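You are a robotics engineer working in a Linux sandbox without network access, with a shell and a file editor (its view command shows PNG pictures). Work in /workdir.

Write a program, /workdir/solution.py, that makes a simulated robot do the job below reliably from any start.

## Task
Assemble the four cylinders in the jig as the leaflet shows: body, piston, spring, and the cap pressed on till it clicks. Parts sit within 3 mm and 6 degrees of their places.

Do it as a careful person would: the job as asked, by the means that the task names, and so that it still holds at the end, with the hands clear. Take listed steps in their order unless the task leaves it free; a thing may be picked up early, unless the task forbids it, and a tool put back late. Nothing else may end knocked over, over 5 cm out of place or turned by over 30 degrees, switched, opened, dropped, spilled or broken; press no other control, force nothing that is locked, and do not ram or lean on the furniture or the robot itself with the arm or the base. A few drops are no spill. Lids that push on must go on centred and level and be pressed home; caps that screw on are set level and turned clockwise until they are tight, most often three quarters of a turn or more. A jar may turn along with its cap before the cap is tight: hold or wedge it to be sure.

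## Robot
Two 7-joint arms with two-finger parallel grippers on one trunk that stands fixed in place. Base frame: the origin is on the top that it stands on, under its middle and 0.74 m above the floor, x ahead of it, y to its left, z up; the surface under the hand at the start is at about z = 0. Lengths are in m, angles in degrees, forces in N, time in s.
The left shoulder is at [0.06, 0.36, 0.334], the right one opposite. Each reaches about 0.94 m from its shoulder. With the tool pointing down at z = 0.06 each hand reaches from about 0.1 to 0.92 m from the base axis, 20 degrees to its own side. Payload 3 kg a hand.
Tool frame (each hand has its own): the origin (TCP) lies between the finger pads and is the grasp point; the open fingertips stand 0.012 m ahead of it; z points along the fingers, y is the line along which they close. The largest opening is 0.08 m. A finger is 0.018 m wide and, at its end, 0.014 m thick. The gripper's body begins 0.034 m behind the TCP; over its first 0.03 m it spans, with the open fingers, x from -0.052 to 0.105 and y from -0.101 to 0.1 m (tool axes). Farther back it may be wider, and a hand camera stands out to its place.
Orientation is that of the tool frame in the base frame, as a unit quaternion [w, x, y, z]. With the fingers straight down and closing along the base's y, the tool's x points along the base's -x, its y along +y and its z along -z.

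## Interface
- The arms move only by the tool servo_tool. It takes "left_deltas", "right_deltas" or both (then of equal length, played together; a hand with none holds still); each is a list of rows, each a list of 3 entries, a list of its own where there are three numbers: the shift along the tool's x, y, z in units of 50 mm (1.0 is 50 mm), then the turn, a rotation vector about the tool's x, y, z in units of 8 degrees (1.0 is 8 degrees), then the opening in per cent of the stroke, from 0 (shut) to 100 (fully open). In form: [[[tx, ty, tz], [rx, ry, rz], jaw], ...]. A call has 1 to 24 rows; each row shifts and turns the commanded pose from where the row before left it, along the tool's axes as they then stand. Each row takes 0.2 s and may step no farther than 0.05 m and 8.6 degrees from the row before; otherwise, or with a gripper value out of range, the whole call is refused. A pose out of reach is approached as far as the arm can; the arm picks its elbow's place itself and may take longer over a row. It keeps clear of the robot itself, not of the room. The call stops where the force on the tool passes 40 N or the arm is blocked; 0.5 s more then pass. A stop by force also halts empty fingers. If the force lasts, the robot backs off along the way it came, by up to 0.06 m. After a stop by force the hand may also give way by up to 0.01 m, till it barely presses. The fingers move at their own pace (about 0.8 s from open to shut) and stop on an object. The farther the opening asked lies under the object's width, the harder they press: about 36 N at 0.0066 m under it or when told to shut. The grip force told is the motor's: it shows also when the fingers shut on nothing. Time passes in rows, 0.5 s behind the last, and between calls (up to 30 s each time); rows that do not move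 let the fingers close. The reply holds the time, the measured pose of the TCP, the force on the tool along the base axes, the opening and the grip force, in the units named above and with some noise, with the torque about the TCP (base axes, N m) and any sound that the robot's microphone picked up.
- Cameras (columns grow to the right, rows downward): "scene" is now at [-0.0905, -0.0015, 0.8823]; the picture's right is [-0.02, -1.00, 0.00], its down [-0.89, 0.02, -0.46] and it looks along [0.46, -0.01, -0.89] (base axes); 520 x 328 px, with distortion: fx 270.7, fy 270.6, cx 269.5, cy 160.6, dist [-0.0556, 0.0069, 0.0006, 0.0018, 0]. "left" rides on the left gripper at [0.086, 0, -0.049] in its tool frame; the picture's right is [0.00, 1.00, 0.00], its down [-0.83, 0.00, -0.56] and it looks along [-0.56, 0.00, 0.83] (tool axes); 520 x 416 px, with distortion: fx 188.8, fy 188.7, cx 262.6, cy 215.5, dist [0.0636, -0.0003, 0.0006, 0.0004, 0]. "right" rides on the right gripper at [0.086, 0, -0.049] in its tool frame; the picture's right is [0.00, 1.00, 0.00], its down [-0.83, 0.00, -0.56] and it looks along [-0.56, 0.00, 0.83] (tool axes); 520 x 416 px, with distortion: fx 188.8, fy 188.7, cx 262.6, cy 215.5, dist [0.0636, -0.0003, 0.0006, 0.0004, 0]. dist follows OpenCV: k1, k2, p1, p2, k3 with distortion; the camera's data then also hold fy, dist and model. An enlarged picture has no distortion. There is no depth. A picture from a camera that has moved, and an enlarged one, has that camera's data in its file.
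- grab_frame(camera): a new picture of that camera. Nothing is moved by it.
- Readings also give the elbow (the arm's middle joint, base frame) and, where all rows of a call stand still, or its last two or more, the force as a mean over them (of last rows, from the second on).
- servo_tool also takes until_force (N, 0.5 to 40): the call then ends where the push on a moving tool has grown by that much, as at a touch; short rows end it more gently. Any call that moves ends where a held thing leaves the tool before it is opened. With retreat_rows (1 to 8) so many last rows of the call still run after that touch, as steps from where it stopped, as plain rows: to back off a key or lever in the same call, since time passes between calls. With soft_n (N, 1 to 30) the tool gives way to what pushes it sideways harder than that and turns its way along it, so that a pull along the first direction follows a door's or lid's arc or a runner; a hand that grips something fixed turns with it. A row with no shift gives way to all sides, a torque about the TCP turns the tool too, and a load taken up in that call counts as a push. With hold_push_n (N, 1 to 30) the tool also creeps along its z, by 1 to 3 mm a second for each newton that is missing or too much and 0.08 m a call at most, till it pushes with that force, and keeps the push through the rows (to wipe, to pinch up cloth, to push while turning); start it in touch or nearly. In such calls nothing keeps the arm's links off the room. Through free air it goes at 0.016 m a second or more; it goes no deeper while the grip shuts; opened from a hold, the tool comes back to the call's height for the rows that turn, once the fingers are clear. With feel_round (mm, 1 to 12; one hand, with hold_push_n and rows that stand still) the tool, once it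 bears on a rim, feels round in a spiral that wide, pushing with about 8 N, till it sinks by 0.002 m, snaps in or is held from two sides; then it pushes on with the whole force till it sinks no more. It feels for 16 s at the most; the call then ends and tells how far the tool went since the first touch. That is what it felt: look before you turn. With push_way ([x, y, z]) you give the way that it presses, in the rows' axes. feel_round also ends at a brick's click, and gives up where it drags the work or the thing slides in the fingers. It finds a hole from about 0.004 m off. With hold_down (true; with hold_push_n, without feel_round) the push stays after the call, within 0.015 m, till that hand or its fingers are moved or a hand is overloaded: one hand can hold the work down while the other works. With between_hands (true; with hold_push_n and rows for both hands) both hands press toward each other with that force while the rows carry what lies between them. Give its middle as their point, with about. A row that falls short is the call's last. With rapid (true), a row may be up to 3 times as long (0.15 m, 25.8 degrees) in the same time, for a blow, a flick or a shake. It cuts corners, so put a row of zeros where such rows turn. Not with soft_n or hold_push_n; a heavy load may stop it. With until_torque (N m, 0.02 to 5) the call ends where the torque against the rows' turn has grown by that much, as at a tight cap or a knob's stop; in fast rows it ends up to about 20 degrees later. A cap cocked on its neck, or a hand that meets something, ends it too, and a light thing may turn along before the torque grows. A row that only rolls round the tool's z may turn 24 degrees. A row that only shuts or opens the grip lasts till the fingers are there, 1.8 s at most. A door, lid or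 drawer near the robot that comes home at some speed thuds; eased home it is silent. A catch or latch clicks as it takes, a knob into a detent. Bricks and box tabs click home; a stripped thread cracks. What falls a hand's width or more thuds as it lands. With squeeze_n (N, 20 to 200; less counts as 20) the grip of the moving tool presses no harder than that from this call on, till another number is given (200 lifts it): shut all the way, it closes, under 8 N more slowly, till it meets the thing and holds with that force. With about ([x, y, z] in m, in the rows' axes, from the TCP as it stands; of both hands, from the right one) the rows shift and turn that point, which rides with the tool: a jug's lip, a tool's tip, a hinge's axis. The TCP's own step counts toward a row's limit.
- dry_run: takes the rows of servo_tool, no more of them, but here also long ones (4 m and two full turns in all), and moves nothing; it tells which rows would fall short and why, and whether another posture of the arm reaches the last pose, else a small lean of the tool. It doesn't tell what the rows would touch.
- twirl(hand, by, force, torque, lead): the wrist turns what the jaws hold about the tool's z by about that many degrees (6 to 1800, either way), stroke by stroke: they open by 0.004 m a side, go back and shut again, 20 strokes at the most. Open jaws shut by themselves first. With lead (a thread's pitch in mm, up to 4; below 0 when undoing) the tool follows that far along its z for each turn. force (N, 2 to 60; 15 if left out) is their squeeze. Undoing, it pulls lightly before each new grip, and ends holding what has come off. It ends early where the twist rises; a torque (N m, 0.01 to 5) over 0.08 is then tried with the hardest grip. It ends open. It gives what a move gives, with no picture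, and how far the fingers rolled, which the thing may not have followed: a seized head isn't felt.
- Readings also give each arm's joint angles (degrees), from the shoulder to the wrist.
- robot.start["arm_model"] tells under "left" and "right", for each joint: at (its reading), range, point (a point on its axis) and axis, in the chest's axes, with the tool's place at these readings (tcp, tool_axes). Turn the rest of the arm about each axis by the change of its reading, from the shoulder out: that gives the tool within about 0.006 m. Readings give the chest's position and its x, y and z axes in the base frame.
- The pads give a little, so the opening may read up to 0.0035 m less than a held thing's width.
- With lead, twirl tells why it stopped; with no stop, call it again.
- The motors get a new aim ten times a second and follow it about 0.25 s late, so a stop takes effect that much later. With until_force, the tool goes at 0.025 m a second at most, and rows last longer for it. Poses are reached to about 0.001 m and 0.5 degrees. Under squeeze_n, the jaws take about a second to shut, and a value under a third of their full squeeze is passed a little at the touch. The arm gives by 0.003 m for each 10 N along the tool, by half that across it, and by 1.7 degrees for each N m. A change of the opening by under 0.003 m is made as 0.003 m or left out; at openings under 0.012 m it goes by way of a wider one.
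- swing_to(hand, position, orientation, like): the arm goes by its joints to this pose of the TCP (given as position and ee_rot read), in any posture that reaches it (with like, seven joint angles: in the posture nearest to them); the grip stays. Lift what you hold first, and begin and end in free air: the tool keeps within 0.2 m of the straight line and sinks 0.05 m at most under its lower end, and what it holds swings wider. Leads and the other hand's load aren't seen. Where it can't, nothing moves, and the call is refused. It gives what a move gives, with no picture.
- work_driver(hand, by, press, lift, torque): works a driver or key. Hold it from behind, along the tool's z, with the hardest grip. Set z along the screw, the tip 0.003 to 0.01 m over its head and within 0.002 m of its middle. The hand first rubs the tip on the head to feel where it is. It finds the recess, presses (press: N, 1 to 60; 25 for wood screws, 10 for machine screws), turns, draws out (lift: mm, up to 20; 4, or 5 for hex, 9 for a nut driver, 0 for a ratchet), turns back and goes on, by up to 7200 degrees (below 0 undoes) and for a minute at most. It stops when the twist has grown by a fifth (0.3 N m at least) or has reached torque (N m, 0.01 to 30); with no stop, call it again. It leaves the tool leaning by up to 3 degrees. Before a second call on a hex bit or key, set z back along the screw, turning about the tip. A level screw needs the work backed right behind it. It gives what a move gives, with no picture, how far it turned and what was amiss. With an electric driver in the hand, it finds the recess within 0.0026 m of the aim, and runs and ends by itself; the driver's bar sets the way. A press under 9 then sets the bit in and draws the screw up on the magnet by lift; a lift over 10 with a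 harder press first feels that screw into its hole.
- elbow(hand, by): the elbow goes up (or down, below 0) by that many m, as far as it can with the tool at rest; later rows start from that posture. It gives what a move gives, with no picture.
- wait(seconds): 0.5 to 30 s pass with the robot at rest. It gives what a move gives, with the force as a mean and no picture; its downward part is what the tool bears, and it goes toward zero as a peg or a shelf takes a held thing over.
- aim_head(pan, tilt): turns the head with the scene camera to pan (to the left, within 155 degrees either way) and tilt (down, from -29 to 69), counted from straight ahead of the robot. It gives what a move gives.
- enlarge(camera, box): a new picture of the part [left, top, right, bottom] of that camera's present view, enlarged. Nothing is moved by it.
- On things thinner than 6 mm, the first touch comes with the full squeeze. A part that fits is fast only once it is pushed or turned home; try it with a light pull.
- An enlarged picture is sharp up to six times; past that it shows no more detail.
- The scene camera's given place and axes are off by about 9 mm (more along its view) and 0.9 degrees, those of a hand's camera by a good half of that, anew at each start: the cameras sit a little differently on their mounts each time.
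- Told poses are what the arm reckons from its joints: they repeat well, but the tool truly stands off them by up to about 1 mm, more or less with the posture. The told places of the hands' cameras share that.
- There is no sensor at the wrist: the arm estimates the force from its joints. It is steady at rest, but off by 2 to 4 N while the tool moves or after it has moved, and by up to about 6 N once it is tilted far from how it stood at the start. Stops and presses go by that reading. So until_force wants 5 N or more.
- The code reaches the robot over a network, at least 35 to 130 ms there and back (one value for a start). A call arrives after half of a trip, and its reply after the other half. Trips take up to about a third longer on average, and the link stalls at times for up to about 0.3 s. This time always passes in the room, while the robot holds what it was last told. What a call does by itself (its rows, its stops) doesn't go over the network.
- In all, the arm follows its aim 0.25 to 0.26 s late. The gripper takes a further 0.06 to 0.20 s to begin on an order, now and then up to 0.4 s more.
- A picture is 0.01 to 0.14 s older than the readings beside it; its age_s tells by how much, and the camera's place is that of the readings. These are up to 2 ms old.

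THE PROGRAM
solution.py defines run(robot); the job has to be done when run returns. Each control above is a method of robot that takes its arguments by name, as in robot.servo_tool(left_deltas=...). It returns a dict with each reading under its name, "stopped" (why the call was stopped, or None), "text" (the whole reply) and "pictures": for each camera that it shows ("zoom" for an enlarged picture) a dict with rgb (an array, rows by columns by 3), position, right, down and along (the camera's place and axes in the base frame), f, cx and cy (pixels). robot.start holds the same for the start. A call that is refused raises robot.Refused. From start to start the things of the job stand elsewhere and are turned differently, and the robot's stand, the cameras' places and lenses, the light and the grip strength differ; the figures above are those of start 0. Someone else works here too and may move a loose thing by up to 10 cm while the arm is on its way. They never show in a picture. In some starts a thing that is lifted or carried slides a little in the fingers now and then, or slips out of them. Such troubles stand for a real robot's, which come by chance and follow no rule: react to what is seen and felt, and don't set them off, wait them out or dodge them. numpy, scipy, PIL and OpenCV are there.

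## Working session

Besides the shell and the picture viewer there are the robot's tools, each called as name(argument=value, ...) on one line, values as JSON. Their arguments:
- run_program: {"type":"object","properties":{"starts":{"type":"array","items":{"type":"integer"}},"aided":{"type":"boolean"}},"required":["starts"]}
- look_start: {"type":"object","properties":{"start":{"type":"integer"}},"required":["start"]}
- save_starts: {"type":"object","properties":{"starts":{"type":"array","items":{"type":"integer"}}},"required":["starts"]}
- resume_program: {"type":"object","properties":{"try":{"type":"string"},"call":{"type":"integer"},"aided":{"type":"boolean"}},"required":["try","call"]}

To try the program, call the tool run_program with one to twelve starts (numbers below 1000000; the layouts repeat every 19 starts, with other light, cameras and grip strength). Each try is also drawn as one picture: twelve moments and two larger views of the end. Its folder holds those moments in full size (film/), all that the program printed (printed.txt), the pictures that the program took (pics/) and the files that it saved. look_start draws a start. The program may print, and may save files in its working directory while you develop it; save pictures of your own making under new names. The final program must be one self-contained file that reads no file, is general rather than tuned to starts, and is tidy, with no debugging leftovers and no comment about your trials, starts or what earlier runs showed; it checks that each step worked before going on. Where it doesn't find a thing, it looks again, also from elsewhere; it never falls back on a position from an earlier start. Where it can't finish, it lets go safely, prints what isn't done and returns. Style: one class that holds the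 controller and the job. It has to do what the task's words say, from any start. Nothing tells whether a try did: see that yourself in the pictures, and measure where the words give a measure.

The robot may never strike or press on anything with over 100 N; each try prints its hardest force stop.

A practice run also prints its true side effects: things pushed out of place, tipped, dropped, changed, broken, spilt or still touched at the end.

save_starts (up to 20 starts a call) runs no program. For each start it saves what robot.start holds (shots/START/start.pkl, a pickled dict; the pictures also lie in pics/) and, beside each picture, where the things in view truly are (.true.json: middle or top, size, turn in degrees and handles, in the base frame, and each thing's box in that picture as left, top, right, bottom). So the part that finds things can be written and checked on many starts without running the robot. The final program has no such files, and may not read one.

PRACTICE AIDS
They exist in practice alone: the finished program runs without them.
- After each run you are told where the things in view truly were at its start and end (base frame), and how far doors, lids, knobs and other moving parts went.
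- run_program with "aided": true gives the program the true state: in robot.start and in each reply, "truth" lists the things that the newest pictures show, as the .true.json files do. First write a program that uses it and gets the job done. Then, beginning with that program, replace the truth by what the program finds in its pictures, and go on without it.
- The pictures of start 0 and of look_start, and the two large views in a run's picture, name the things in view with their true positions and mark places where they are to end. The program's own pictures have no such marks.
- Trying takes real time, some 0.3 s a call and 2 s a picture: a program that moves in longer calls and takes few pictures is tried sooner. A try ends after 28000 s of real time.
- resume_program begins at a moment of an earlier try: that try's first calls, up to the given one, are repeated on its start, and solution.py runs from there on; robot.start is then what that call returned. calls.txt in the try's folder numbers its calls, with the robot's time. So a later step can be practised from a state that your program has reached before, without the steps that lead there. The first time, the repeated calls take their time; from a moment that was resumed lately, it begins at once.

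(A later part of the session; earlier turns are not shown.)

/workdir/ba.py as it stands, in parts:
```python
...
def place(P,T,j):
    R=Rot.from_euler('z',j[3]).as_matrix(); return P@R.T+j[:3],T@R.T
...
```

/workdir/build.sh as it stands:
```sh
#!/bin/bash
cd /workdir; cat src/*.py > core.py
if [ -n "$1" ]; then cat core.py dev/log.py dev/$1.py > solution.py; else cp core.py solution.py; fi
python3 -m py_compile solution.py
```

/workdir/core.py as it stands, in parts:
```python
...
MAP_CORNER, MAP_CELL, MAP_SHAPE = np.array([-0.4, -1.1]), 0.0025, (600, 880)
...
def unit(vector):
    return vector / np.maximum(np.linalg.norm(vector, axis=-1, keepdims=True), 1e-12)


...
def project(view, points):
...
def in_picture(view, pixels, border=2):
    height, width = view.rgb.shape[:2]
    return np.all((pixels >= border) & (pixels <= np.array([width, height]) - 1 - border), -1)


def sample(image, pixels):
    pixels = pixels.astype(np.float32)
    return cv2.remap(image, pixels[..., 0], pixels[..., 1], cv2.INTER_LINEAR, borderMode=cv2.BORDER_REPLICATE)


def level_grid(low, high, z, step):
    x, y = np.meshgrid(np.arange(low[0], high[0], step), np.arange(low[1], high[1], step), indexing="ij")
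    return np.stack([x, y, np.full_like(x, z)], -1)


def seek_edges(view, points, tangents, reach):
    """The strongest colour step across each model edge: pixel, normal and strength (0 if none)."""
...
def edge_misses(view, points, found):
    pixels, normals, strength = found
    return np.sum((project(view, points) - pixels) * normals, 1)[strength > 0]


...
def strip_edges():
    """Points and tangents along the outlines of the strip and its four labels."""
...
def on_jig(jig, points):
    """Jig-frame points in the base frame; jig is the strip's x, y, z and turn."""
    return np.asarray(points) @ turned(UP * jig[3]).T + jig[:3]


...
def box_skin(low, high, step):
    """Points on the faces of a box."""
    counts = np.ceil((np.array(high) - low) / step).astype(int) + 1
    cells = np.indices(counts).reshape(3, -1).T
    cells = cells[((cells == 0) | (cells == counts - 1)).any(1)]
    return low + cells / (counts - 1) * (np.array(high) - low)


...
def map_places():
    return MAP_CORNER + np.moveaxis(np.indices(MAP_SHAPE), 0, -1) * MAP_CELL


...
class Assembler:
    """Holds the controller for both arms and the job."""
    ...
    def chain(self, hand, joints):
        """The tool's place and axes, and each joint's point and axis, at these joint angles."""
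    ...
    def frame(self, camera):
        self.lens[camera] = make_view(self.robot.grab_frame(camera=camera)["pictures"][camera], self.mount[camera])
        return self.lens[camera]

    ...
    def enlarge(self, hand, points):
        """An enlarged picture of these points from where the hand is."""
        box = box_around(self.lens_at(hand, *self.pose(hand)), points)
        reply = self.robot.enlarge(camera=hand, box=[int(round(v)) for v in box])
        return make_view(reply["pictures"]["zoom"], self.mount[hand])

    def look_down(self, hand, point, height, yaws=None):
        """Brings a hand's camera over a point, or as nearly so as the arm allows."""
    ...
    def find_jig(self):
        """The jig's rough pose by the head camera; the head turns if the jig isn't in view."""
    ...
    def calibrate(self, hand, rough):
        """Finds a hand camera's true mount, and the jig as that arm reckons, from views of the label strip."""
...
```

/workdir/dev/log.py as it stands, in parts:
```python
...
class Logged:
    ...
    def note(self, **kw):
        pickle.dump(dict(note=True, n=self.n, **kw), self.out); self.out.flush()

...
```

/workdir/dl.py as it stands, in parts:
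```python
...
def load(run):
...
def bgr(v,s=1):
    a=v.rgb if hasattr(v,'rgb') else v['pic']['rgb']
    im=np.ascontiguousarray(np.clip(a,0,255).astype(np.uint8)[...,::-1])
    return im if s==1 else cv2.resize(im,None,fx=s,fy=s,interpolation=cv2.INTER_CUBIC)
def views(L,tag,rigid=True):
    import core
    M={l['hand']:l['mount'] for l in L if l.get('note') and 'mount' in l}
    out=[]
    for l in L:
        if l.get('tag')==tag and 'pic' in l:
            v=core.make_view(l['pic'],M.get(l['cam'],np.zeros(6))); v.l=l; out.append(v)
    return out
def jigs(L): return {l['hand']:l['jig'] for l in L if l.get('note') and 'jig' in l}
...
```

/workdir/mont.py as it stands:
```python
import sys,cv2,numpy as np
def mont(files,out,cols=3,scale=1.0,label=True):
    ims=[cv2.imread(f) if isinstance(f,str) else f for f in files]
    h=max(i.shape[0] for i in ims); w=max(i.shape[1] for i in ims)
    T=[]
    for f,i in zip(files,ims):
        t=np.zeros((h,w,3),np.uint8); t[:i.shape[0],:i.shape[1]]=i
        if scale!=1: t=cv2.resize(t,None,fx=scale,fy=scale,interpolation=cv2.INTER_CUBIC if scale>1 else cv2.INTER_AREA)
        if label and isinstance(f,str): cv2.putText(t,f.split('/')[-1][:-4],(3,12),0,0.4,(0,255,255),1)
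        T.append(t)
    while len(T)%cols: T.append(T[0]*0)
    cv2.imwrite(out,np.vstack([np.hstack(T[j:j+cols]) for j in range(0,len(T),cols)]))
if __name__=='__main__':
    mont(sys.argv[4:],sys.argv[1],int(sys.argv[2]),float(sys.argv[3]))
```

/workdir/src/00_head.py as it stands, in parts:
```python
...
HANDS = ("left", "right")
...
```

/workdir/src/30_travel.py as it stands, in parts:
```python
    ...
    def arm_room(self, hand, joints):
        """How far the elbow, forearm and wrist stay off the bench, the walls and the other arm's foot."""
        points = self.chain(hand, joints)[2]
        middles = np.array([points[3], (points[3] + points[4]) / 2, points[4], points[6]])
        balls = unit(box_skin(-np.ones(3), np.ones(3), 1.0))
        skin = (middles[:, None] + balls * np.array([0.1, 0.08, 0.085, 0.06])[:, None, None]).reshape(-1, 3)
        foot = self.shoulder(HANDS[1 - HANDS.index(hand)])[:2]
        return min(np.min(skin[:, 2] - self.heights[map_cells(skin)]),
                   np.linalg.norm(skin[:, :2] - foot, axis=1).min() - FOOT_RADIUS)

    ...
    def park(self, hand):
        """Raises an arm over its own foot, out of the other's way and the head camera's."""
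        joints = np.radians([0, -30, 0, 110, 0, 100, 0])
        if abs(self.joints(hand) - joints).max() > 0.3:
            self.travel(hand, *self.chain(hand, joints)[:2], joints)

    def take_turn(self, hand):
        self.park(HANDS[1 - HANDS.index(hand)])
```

View /workdir/v/a.png

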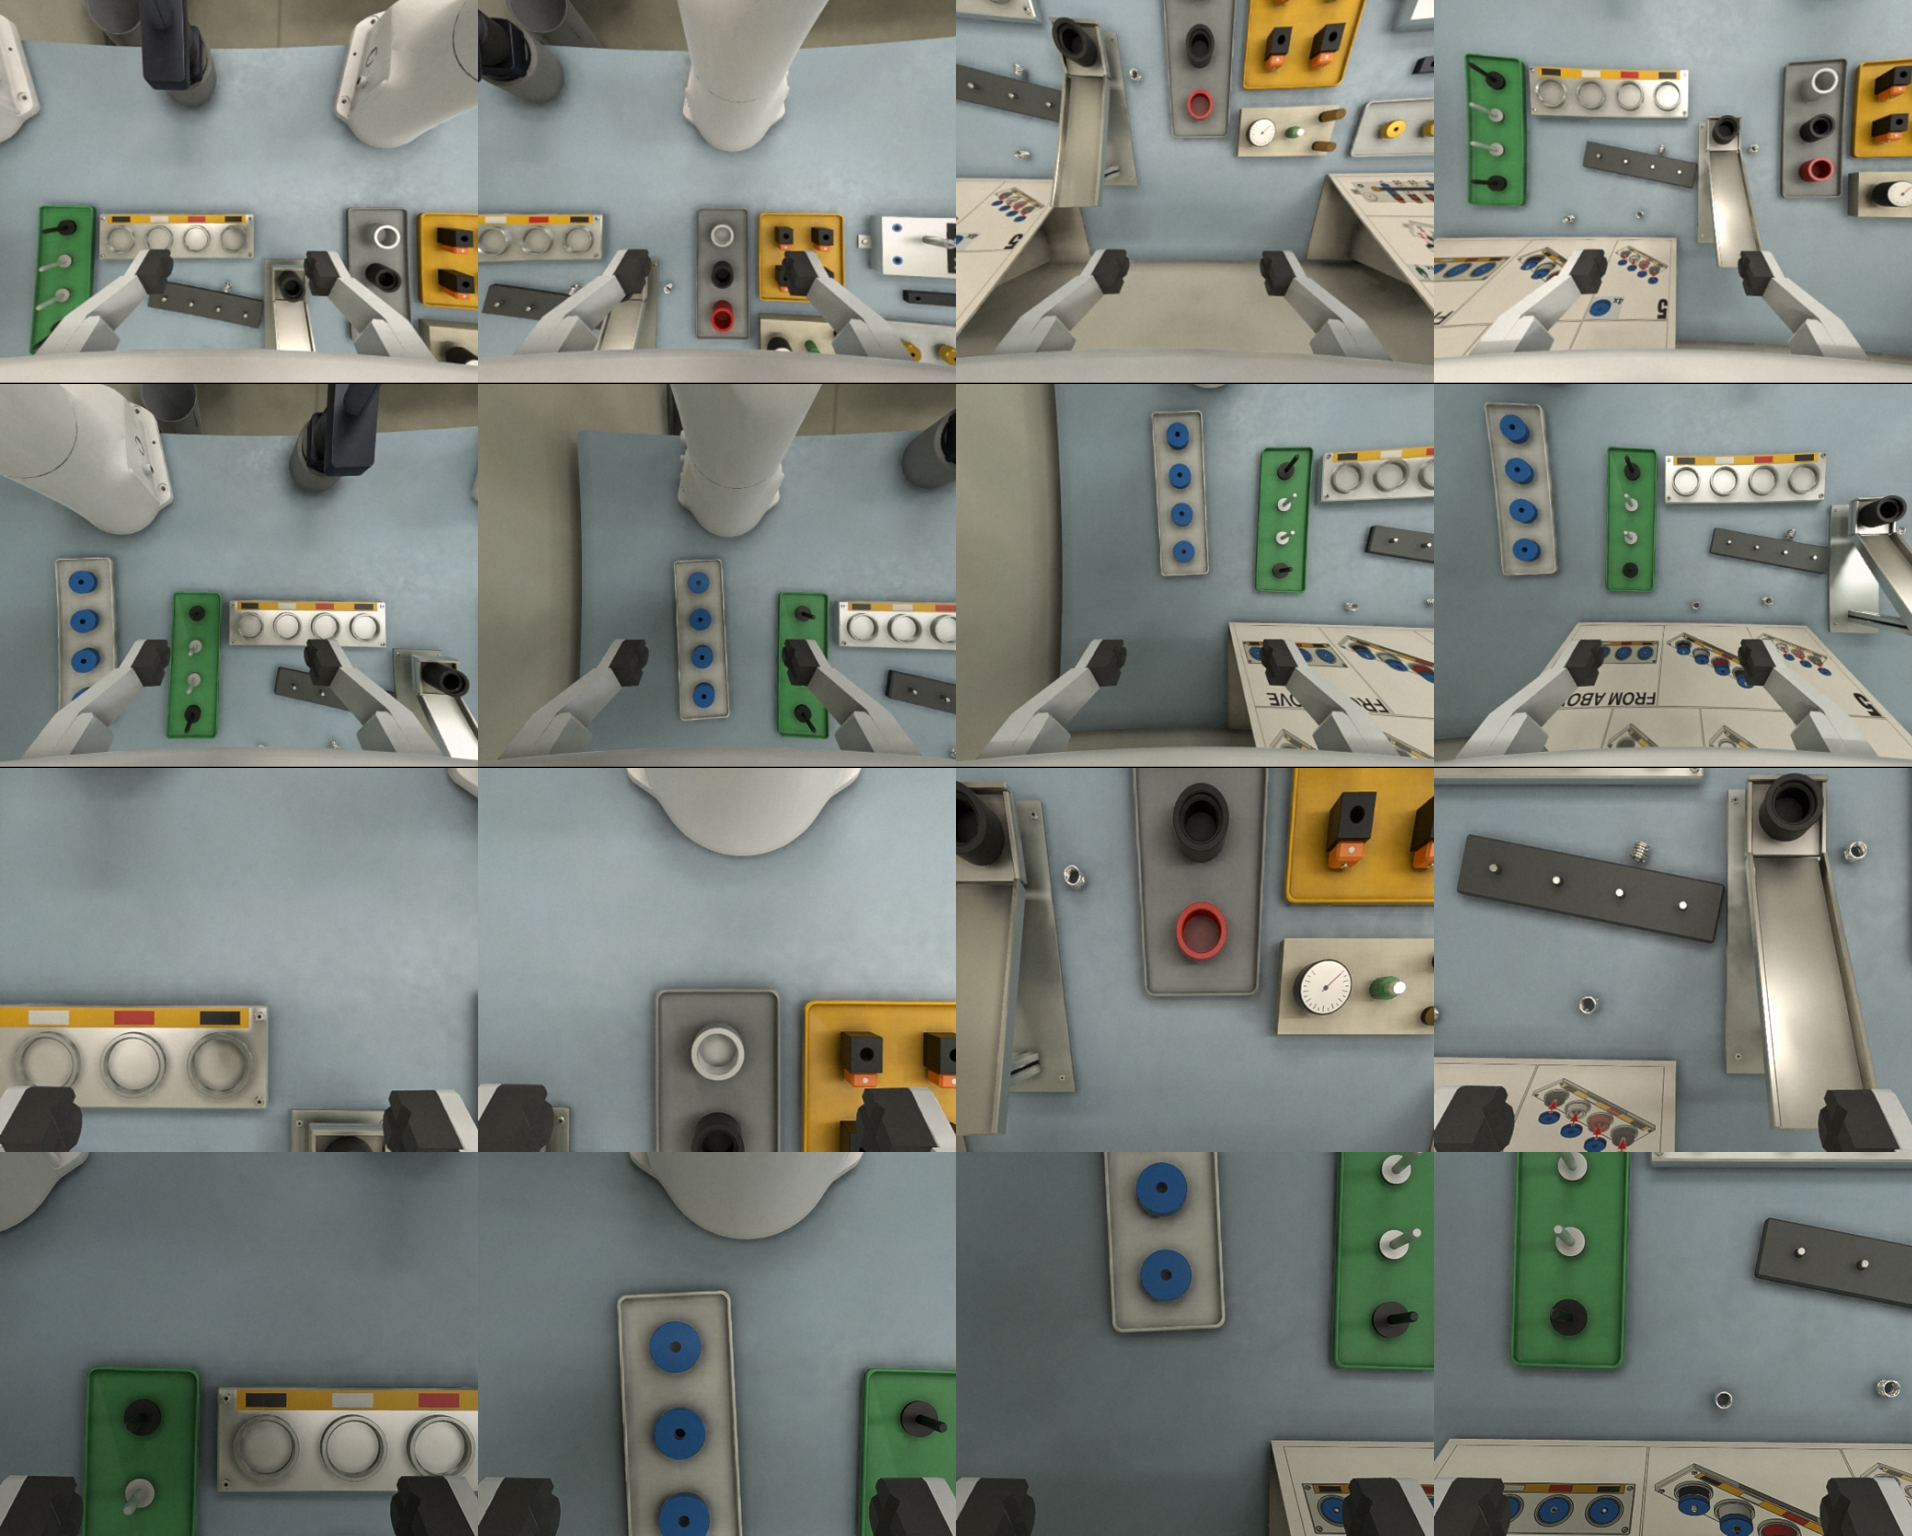

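```bash
cd /workdir; cat > t5.py <<'EOF'
from dl import *
from core import *
from mont import mont
import sys
def chroma(rgb):
    l=np.log(rgb+6); return np.stack([l[...,2]-l[...,0], l[...,1]-(l[...,0]+l[...,2])/2],-1)
ims=[]
for run in sys.argv[1:]:
    L=load(run); V=views(L,'survey')+views(L,'cal'); j=jigs(L)['left']
    for v in V[0:8:3]+V[9:10]:
        g=level_grid(j[:2]+[-0.2,-0.4],j[:2]+[0.25,0.4],0,0.01); u=project(v,g); ok=in_picture(v,u)&(u[...,1]<270)
        c=chroma(v.smooth); s=sample(c,u)[ok]
        ref=np.median(s,0)
        for _ in range(5): ref=s[np.linalg.norm(s-ref,axis=1)<0.08].mean(0)
        print(ref)
        d=c-ref
        vis=np.stack([d[...,0]*400+128,d[...,1]*800+128,128-d[...,0]*400],-1)
        ims+= [bgr(v),np.clip(vis,0,255).astype(np.uint8)]
mont(ims,'v/a.png',4,0.9)
EOF
python3 t5.py runs/011_start0 runs/011_start2
```

```text
[0.066  0.0338]
[0.0654 0.0342]
[0.0779 0.04  ]
[0.0689 0.0376]
[0.1474 0.04  ]
[0.1449 0.0386]
[0.1197 0.0323]
[0.1482 0.0418]
```

View /workdir/v/a.png

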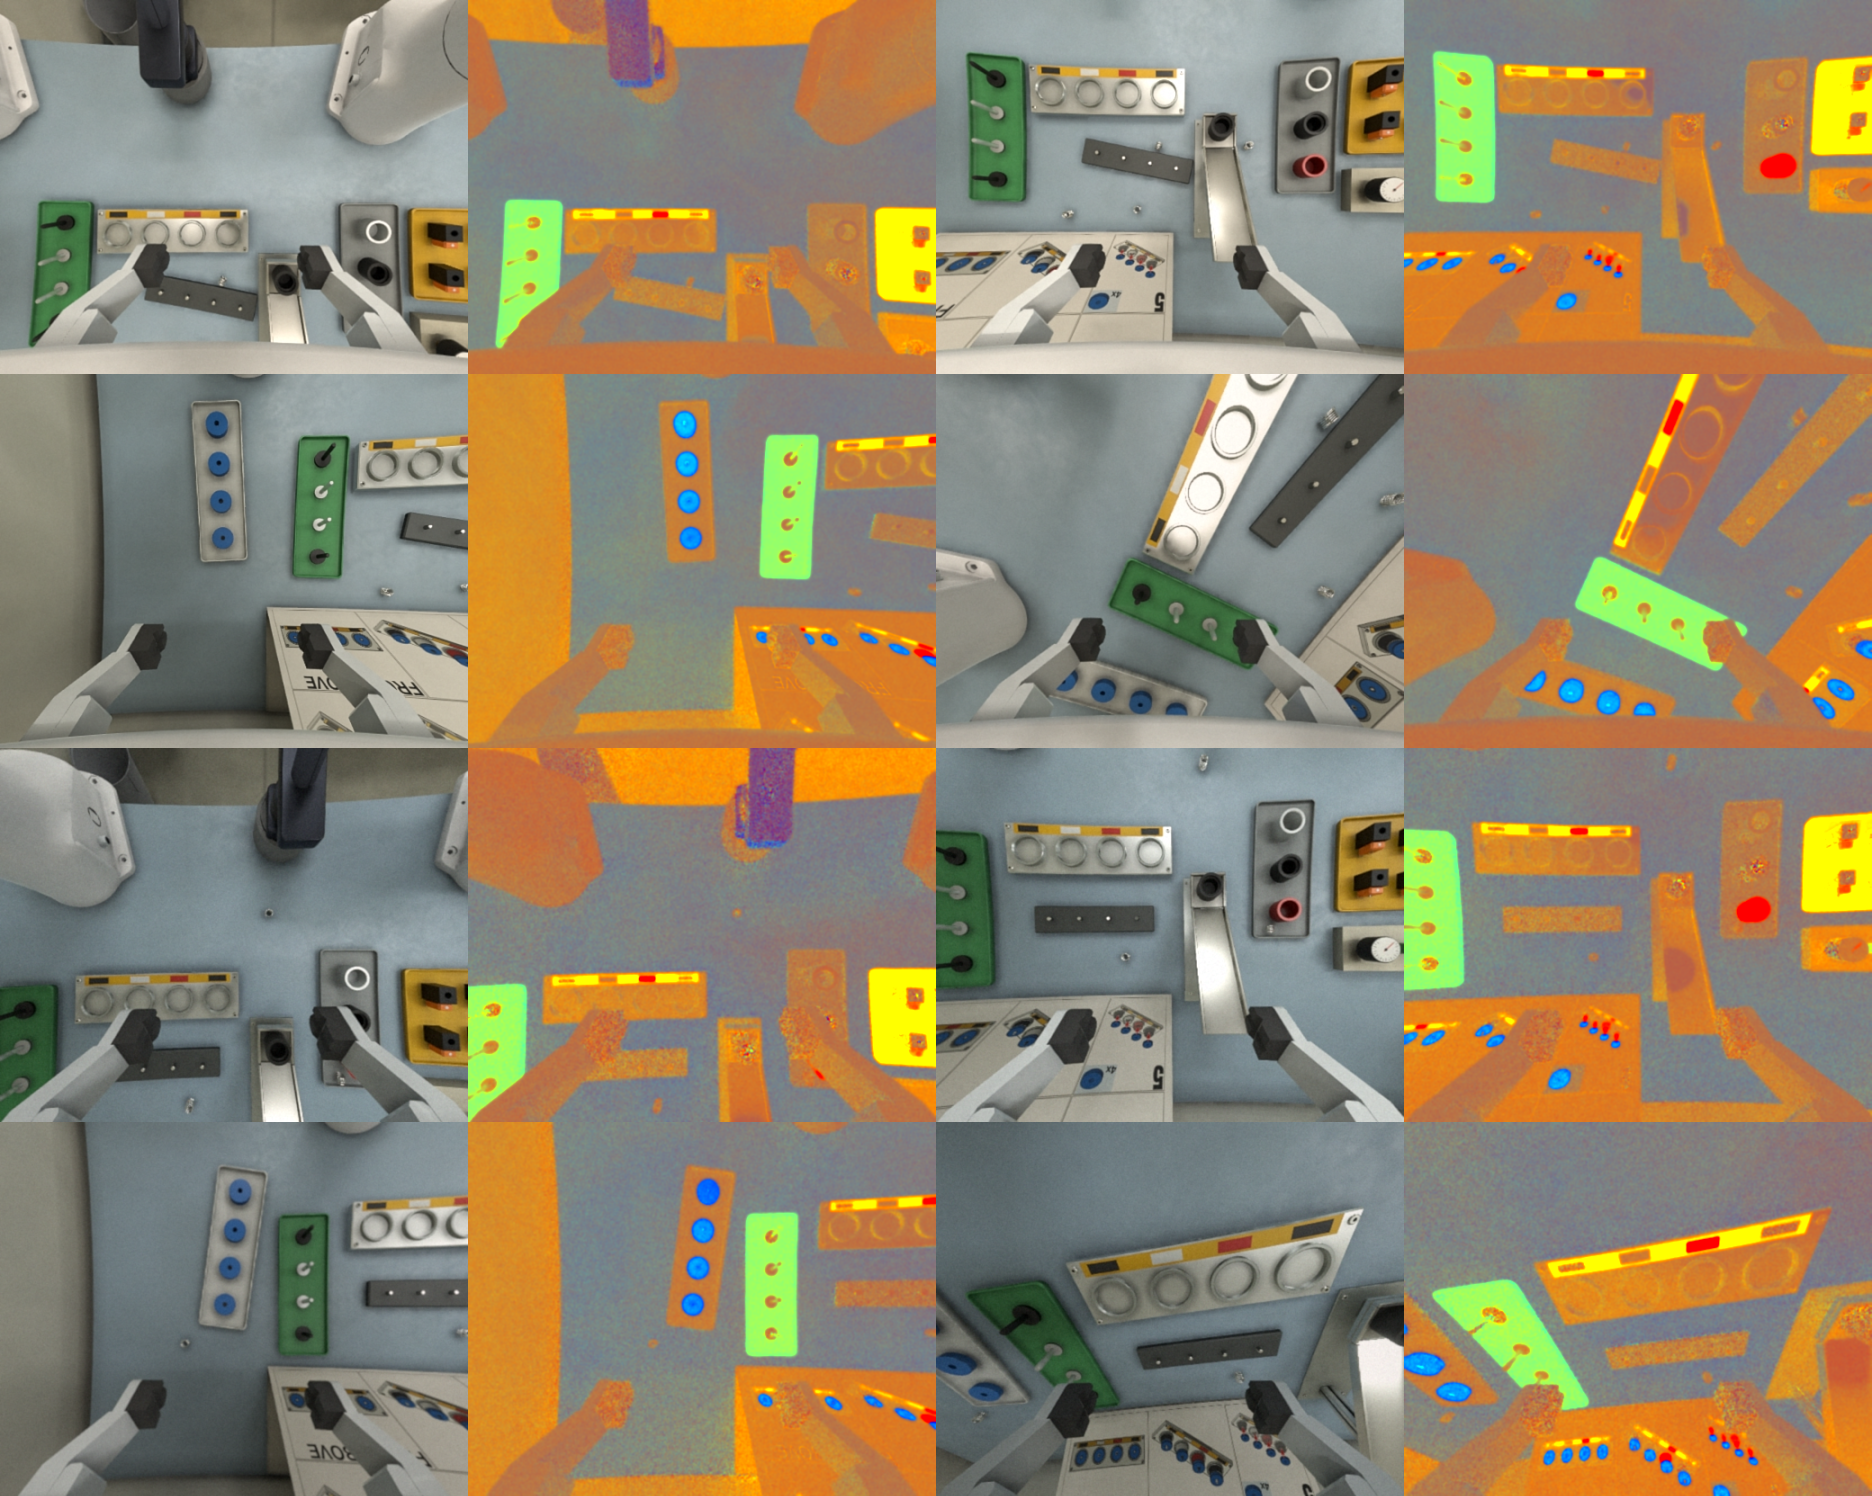

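```bash
cd /workdir; cat > t5.py <<'EOF'
from dl import *
from core import *
from mont import mont
import sys,time
def chroma(rgb):
    l=np.log(rgb+6); return np.stack([l[...,2]-l[...,0], l[...,1]-(l[...,0]+l[...,2])/2],-1)
def table_mask(v,j):
    g=level_grid(j[:2]+[-0.2,-0.4],j[:2]+[0.25,0.4],0,0.01); u=project(v,g); ok=in_picture(v,u)&(u[...,1]<270)
    c=chroma(cv2.GaussianBlur(v.rgb,(0,0),1.0)); s=sample(c,u)[ok]
    ref=np.median(s,0)
    for _ in range(5): ref=s[np.linalg.norm(s-ref,axis=1)<0.08].mean(0)
    d=(c-ref)/[0.085,0.05]
    m=(np.linalg.norm(d,axis=2)<1)&(v.smooth.max(2)<250)&(v.smooth.min(2)>25)
    m=cv2.morphologyEx(np.uint8(m),cv2.MORPH_OPEN,np.ones((4,4)))
    return m
ims=[]
for run in sys.argv[1:]:
    L=load(run); V=views(L,'survey')+views(L,'cal'); j=jigs(L)['left']
    t=time.time()
    P=np.dstack([map_places(),np.zeros(MAP_SHAPE)])
    Z=np.arange(0,0.26,0.004)
    votes=np.zeros((len(Z),)+MAP_SHAPE,np.uint8)
    for v in V:
        u=project(v,P); m=np.uint8((sample(np.float32(table_mask(v,j)),u)>0.99)&in_picture(v,u)&((P-v.place)@v.axes[:,2]>0.05))
        c=((v.place[:2]-MAP_CORNER)/MAP_CELL)[::-1]
        for k,z in enumerate(Z):
            if z>v.place[2]-0.03: break
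            s=1-z/v.place[2]
            votes[k]+=cv2.warpAffine(m,np.array([[s,0,c[0]*(1-s)],[0,s,c[1]*(1-s)]]),MAP_SHAPE[::-1],flags=cv2.INTER_NEAREST)
    print(time.time()-t)
    for need in (1,):
        free=votes>=need
        low=np.where(free.any(0),Z[np.argmax(free,0)],0.26)
        occ=~free
        high=np.where(occ.any(0),Z[::-1][np.argmax(occ[::-1],0)],0)
        for H in(low,high):
            H=H[120:460,:][::-1,::-1]
            H=H[:,int((1.1-j[1]-0.7)/MAP_CELL):int((1.1-j[1]+0.7)/MAP_CELL)]
            ims.append(cv2.applyColorMap(np.uint8(np.clip(H/0.16,0,1)*255),cv2.COLORMAP_TURBO))
mont(ims,'v/a.png',2,1.6)
EOF
python3 t5.py runs/011_start0 runs/011_start2 runs/011_start3
```

```text
1.5709257125854492
1.3162012100219727
1.4218745231628418
```

View /workdir/v/a.png

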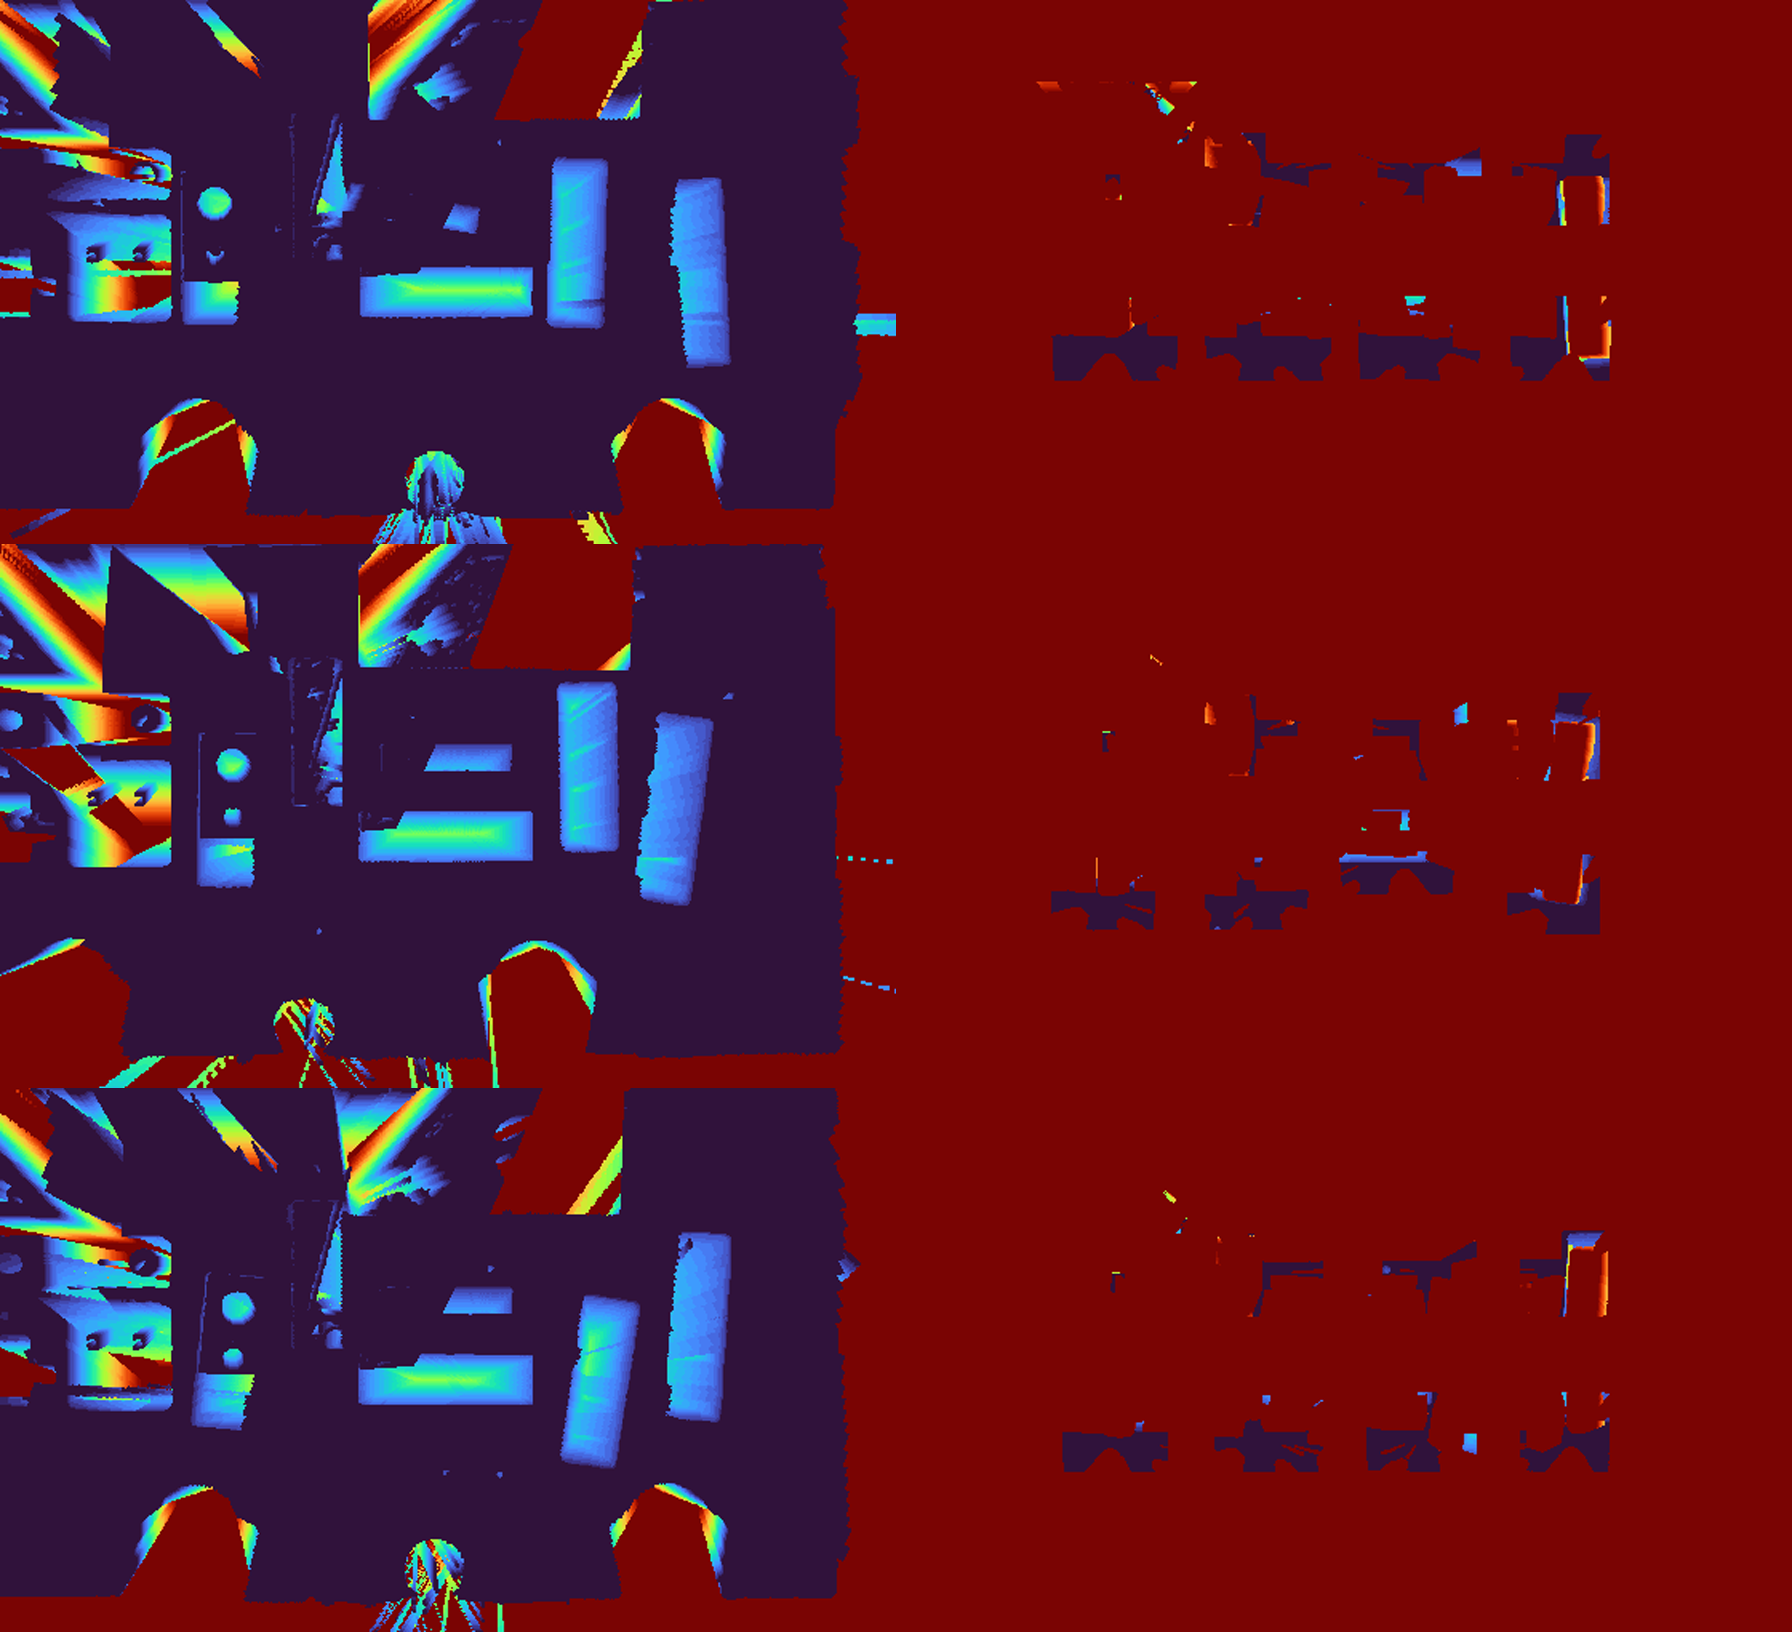

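```bash
cd /workdir; python3 - <<'EOF'
f=open('/workdir/src/30_travel.py').read()
f=f.replace('''        points = self.chain(hand, joints)[2]
        middles = np.array([points[3], (points[3] + points[4]) / 2, points[4], points[6]])
        balls = unit(box_skin(-np.ones(3), np.ones(3), 1.0))
        skin = (middles[:, None] + balls * np.array([0.1, 0.08, 0.085, 0.06])[:, None, None]).reshape(-1, 3)
''','''        points, spins = self.chain(hand, joints)[2:]
        elbow, wrist = points[3], points[4]
        middles = np.array([elbow - 0.04 * spins[3], elbow + 0.04 * spins[3], (elbow + wrist) / 2,
                            wrist - 0.04 * spins[5], wrist + 0.04 * spins[5], points[6]])
        skin = (middles[:, None] + 0.07 * unit(box_skin(-np.ones(3), np.ones(3), 1.0))).reshape(-1, 3)
''').replace("[0, -30, 0, 110, 0, 100, 0]","[0, -22, 0, 108, 0, 94, 0]")
open('/workdir/src/30_travel.py','w').write(f)
EOF
cat > dev/survey2.py <<'EOF'


def run(robot):
    R = Logged(robot); a = Assembler(R)
    a.heights[:] = 0.18
    for h in HANDS:
        a.park(h)
    R.tag = 'scene'
    rough = a.find_jig()
    xy = map_places() - rough[:2]
    a.heights[:] = np.where(xy[..., 0] > 0.14, np.clip(0.065 + (xy[..., 0] - 0.14) * 0.55, 0, 0.26), 0.065)
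    a.heights[xy[..., 1] < -0.585] = 2
    a.heights[np.linalg.norm(map_places() - [-0.04, 0], axis=-1) < 0.07] = 2
    springs = {}
    for h, s in (('left', 1), ('right', -1)):
        a.take_turn(h)
        R.tag = 'cal'
        a.calibrate(h, rough)
        print(h, 'mount', a.mount[h][:3] * 1e3, np.degrees(a.mount[h][3:]), 'jig', a.jig[h] * 1e3)
        R.note(hand=h, mount=a.mount[h], jig=a.jig[h])
        for k, dy in enumerate((0.06, 0.19, 0.32, 0.44)):
            for dx in (-0.06, 0.07, 0.2)[::1 if k % 2 == 0 else -1]:
                P = np.array([rough[0] + dx, rough[1] + s * dy, 0])
                ok = a.look_down(h, P, 0.35, [0, 20 * s])
                if not ok: print('tile', P, ok); continue
                R.tag = 'survey'; a.frame(h)
                for t in R.truth:
                    if 'return spring' in t['name']: springs[tuple(t['centre'])] = t
                R.tag = 'tile'; a.enlarge(h, P + box_skin(np.array([-0.14, -0.12, 0]), np.array([0.14, 0.12, 0.01]), 1))
        print(R.n, R.pics, a.state['time'], time.time() - R.t0)
    a.park('right')
    print([(c, t['tilt'], t['yaw']) for c, t in springs.items()])
EOF
./build.sh survey2
```

```text
(no output)
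```

run_program(starts=[1,9], aided=true)

```text
start 1: the program ran to its end; ended at 115 s after 111 calls; force stops 0; side effects: none; picture: runs/012_start1/film.png
truly, at the start (base frame, m): black cylinder body middle [0.368, 0.28, 0.041], turned -90.0 degrees; small silver piston middle [0.357, -0.155, 0.024], turned -89.0 degrees; red cylinder body middle [0.533, 0.422, 0.017], turned -74.0 degrees; large black piston middle [0.237, -0.157, 0.024], turned -89.0 degrees; return spring middle [0.515, 0.034, 0.007], turned 80.0 degrees; silver cylinder body middle [0.394, 0.382, 0.017], turned -74.0 degrees; large black piston middle [0.417, -0.154, 0.024], turned -89.0 degrees; black cylinder body middle [0.463, 0.402, 0.017], turned -74.0 degrees; small silver piston middle [0.297, -0.156, 0.024], turned -89.0 degrees; blue end cap middle [0.184, -0.272, 0.01], turned -92.0 degrees; blue end cap middle [0.252, -0.275, 0.01], turned -92.0 degrees; blue end cap middle [0.319, -0.278, 0.01], turned -92.0 degrees; blue end cap middle [0.387, -0.281, 0.01], turned -92.0 degrees; leaflet middle [0.649, 0.011, 0.133], turned -89.0 degrees; pressure gauge middle [0.473, 0.537, 0.027], turned -90.0 degrees; green air coupling middle [0.473, 0.593, 0.027], turned -90.0 degrees
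truly, at the end (base frame, m): black cylinder body middle [0.368, 0.28, 0.041], turned -90.0 degrees; small silver piston middle [0.357, -0.155, 0.024], turned -89.0 degrees; red cylinder body middle [0.533, 0.422, 0.017], turned -74.0 degrees; large black piston middle [0.237, -0.157, 0.024], turned -89.0 degrees; return spring middle [0.515, 0.034, 0.007], turned 80.0 degrees; silver cylinder body middle [0.394, 0.382, 0.017], turned -74.0 degrees; large black piston middle [0.417, -0.154, 0.024], turned -89.0 degrees; return spring middle [0.136, -0.221, 0.007], turned -151.0 degrees; black cylinder body middle [0.463, 0.402, 0.017], turned -74.0 degrees; small silver piston middle [0.297, -0.156, 0.024], turned -89.0 degrees; return spring middle [0.395, -0.343, 0.007], turned 170.0 degrees; blue end cap middle [0.184, -0.272, 0.01], turned -92.0 degrees; blue end cap middle [0.252, -0.275, 0.01], turned -92.0 degrees; blue end cap middle [0.319, -0.278, 0.01], turned -92.0 degrees; blue end cap middle [0.387, -0.281, 0.01], turned -92.0 degrees
  #7 swing_to t=14.1 left p=[0.2969, -0.0579, 0.1714] F=[1.2, 1.5, 1.4] op=0.0799/0.1 q=[ 55.  13.   5. 125.  -1.  62.   1.] stop=None []
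left mount [-5.525   1.9759  6.5138] [-0.2141  0.9264  0.1427] jig [260.8739  77.6886  12.       8.8296]
  #38 swing_to t=51.5 left p=[0.2497, 0.4183, 0.2615] F=[1.5, -1.5, 0.3] op=0.0799/0.1 q=[-16. -36.  -2. 161.   0.  89.   2.] stop=None []
56 31 61.0 73.72731709480286
  #69 swing_to t=83.5 right p=[0.269, 0.1233, 0.152] F=[-0.1, -0.2, -1.4] op=0.0799/0.0 q=[  62.   13.    4.  132.   -1.   36. -119.] stop=None []
right mount [-0.6351 -6.0758  2.9625] [-0.7186 -0.3315 -0.3007] jig [261.2126  79.3142  12.       0.943 ]
  #92 swing_to t=103.5 right p=[0.3181, -0.1961, 0.2616] F=[-1.1, 1.7, -2.8] op=0.0799/0.1 q=[ 19. -21.   1. 151.  22.  79.  30.] stop=None []
110 61 112.5 143.86080288887024
[((0.176, 0.005, 0.007), 0, -19.0), ((0.515, 0.034, 0.007), 0, 80.0), ((0.136, -0.221, 0.007), 90, -151.0), ((0.395, -0.343, 0.007), 90, 170.0)]

start 9: the program crashed; ended at 65 s after 59 calls; force stops 0; side effects: none; picture: runs/012_start9/film.png
truly, at the start (base frame, m): black cylinder body middle [0.318, 0.28, 0.041], turned -90.0 degrees; small silver piston middle [0.31, -0.155, 0.024], turned -90.0 degrees; return spring middle [0.389, -0.056, 0.007], turned 129.0 degrees; red cylinder body middle [0.456, 0.389, 0.017], turned -91.0 degrees; large black piston middle [0.19, -0.155, 0.024], turned -90.0 degrees; silver cylinder body middle [0.312, 0.391, 0.017], turned -91.0 degrees; large black piston middle [0.37, -0.154, 0.024], turned -90.0 degrees; return spring middle [0.446, 0.102, 0.007], turned 20.0 degrees; black cylinder body middle [0.384, 0.39, 0.017], turned -91.0 degrees; small silver piston middle [0.25, -0.155, 0.024], turned -90.0 degrees; blue end cap middle [0.212, -0.305, 0.01], turned -81.0 degrees; blue end cap middle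 [0.279, -0.294, 0.01], turned -81.0 degrees; blue end cap middle [0.347, -0.284, 0.01], turned -81.0 degrees; blue end cap middle [0.414, -0.274, 0.01], turned -81.0 degrees; leaflet middle [0.592, 0.02, 0.133], turned -90.0 degrees; pressure gauge middle [0.423, 0.537, 0.027], turned -90.0 degrees
truly, at the end (base frame, m): black cylinder body middle [0.318, 0.28, 0.041], turned -90.0 degrees; small silver piston middle [0.31, -0.155, 0.024], turned -90.0 degrees; return spring middle [0.389, -0.056, 0.007], turned 129.0 degrees; red cylinder body middle [0.456, 0.389, 0.017], turned -91.0 degrees; large black piston middle [0.19, -0.155, 0.024], turned -90.0 degrees; return spring middle [0.301, 0.112, 0.007], turned -167.0 degrees; silver cylinder body middle [0.312, 0.391, 0.017], turned -91.0 degrees; large black piston middle [0.37, -0.154, 0.024], turned -90.0 degrees; return spring middle [0.446, 0.102, 0.007], turned 20.0 degrees; black cylinder body middle [0.384, 0.39, 0.017], turned -91.0 degrees; small silver piston middle [0.25, -0.155, 0.024], turned -90.0 degrees; return spring middle [0.13, 0.196, 0.007], turned -155.0 degrees; blue end cap middle [0.212, -0.305, 0.01], turned -81.0 degrees; blue end cap middle [0.279, -0.294, 0.01], turned -81.0 degrees; blue end cap middle [0.347, -0.284, 0.01], turned -81.0 degrees; blue end cap middle [0.414, -0.274, 0.01], turned -81.0 degrees
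  #7 swing_to t=13.6 left p=[0.2416, -0.0572, 0.1715] F=[0.8, -2.1, -0.8] op=0.08/0.0 q=[ 59.   9.   8. 130.  -1.  61.   1.] stop=None []
  #13 swing_to t=21.4 left p=[0.2525, 0.0936, 0.1497] F=[1.3, -0.5, -0.5] op=0.08/0.1 q=[ 82. -20. -36. 171. -29.  23.  20.] stop=None []
  #17 swing_to t=26.6 left p=[0.26, 0.0967, 0.1496] F=[0.5, -0.6, -0.8] op=0.08/0.1 q=[ 56.  -9.  -3. 158.  -1.  46. -60.] stop=None []
left mount [-1.7828 -8.7355 -8.9814] [-0.9866  0.0342 -0.0772] jig [210.9064  79.783   12.       5.6245]
58 31 61.4 73.06847357749939
Traceback (most recent call last):
  File "solution.py", line 626, in run
    a.calibrate(h, rough)
    ~~~~~~~~~~~^^^^^^^^^^
  File "solution.py", line 567, in calibrate
    self.mount[hand], self.jig[hand] = fit_mount(views, rough)
                                       ~~~~~~~~~^^^^^^^^^^^^^^
  File "solution.py", line 252, in fit_mount
    raise Trouble("the jig's label strip was not seen often enough")
<run_path>.Trouble: the jig's label strip was not seen often enough
```

```bash
cd /workdir; cat > t3.py <<'EOF'
from dl import *
from core import *
from mont import mont
import sys
ims=[]
P,T=strip_edges()
for run,h in (('runs/011_start1','left'),('runs/012_start1','left')):
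    L=load(run)
    V=[v for v in views(L,'cal') if v.l['cam']==h]; j=jigs(L)[h]
    for v in V:
        f=seek_edges(v,on_jig(j,P),T,3); r=edge_misses(v,on_jig(j,P),f); print(np.percentile(abs(r),[50,75,90]),len(r))
        im=bgr(v,2)
        for u in project(v,on_jig(j,P)): cv2.circle(im,tuple(int(round(t*2+.5)) for t in u),1,(0,255,0),-1)
        ims.append(im[:620,200:820])
mont(ims,'v/a.png',4,0.75)
EOF
python3 t3.py
```

```text
[0.4466 0.6881 1.2702] 200
[0.3713 0.668  2.1293] 151
[0.1666 0.3316 2.6893] 200
[0.2169 0.3966 1.07  ] 180
[0.3436 0.6755 1.7885] 200
[0.1926 0.3272 0.4964] 200
[0.3563 1.5355 2.1842] 200
[0.5335 1.5303 2.5341] 154
[0.4024 1.9912 2.9465] 199
[0.5151 1.0014 1.8725] 183
[0.3372 1.3154 1.9592] 194
[0.3976 1.781  2.5357] 198
```

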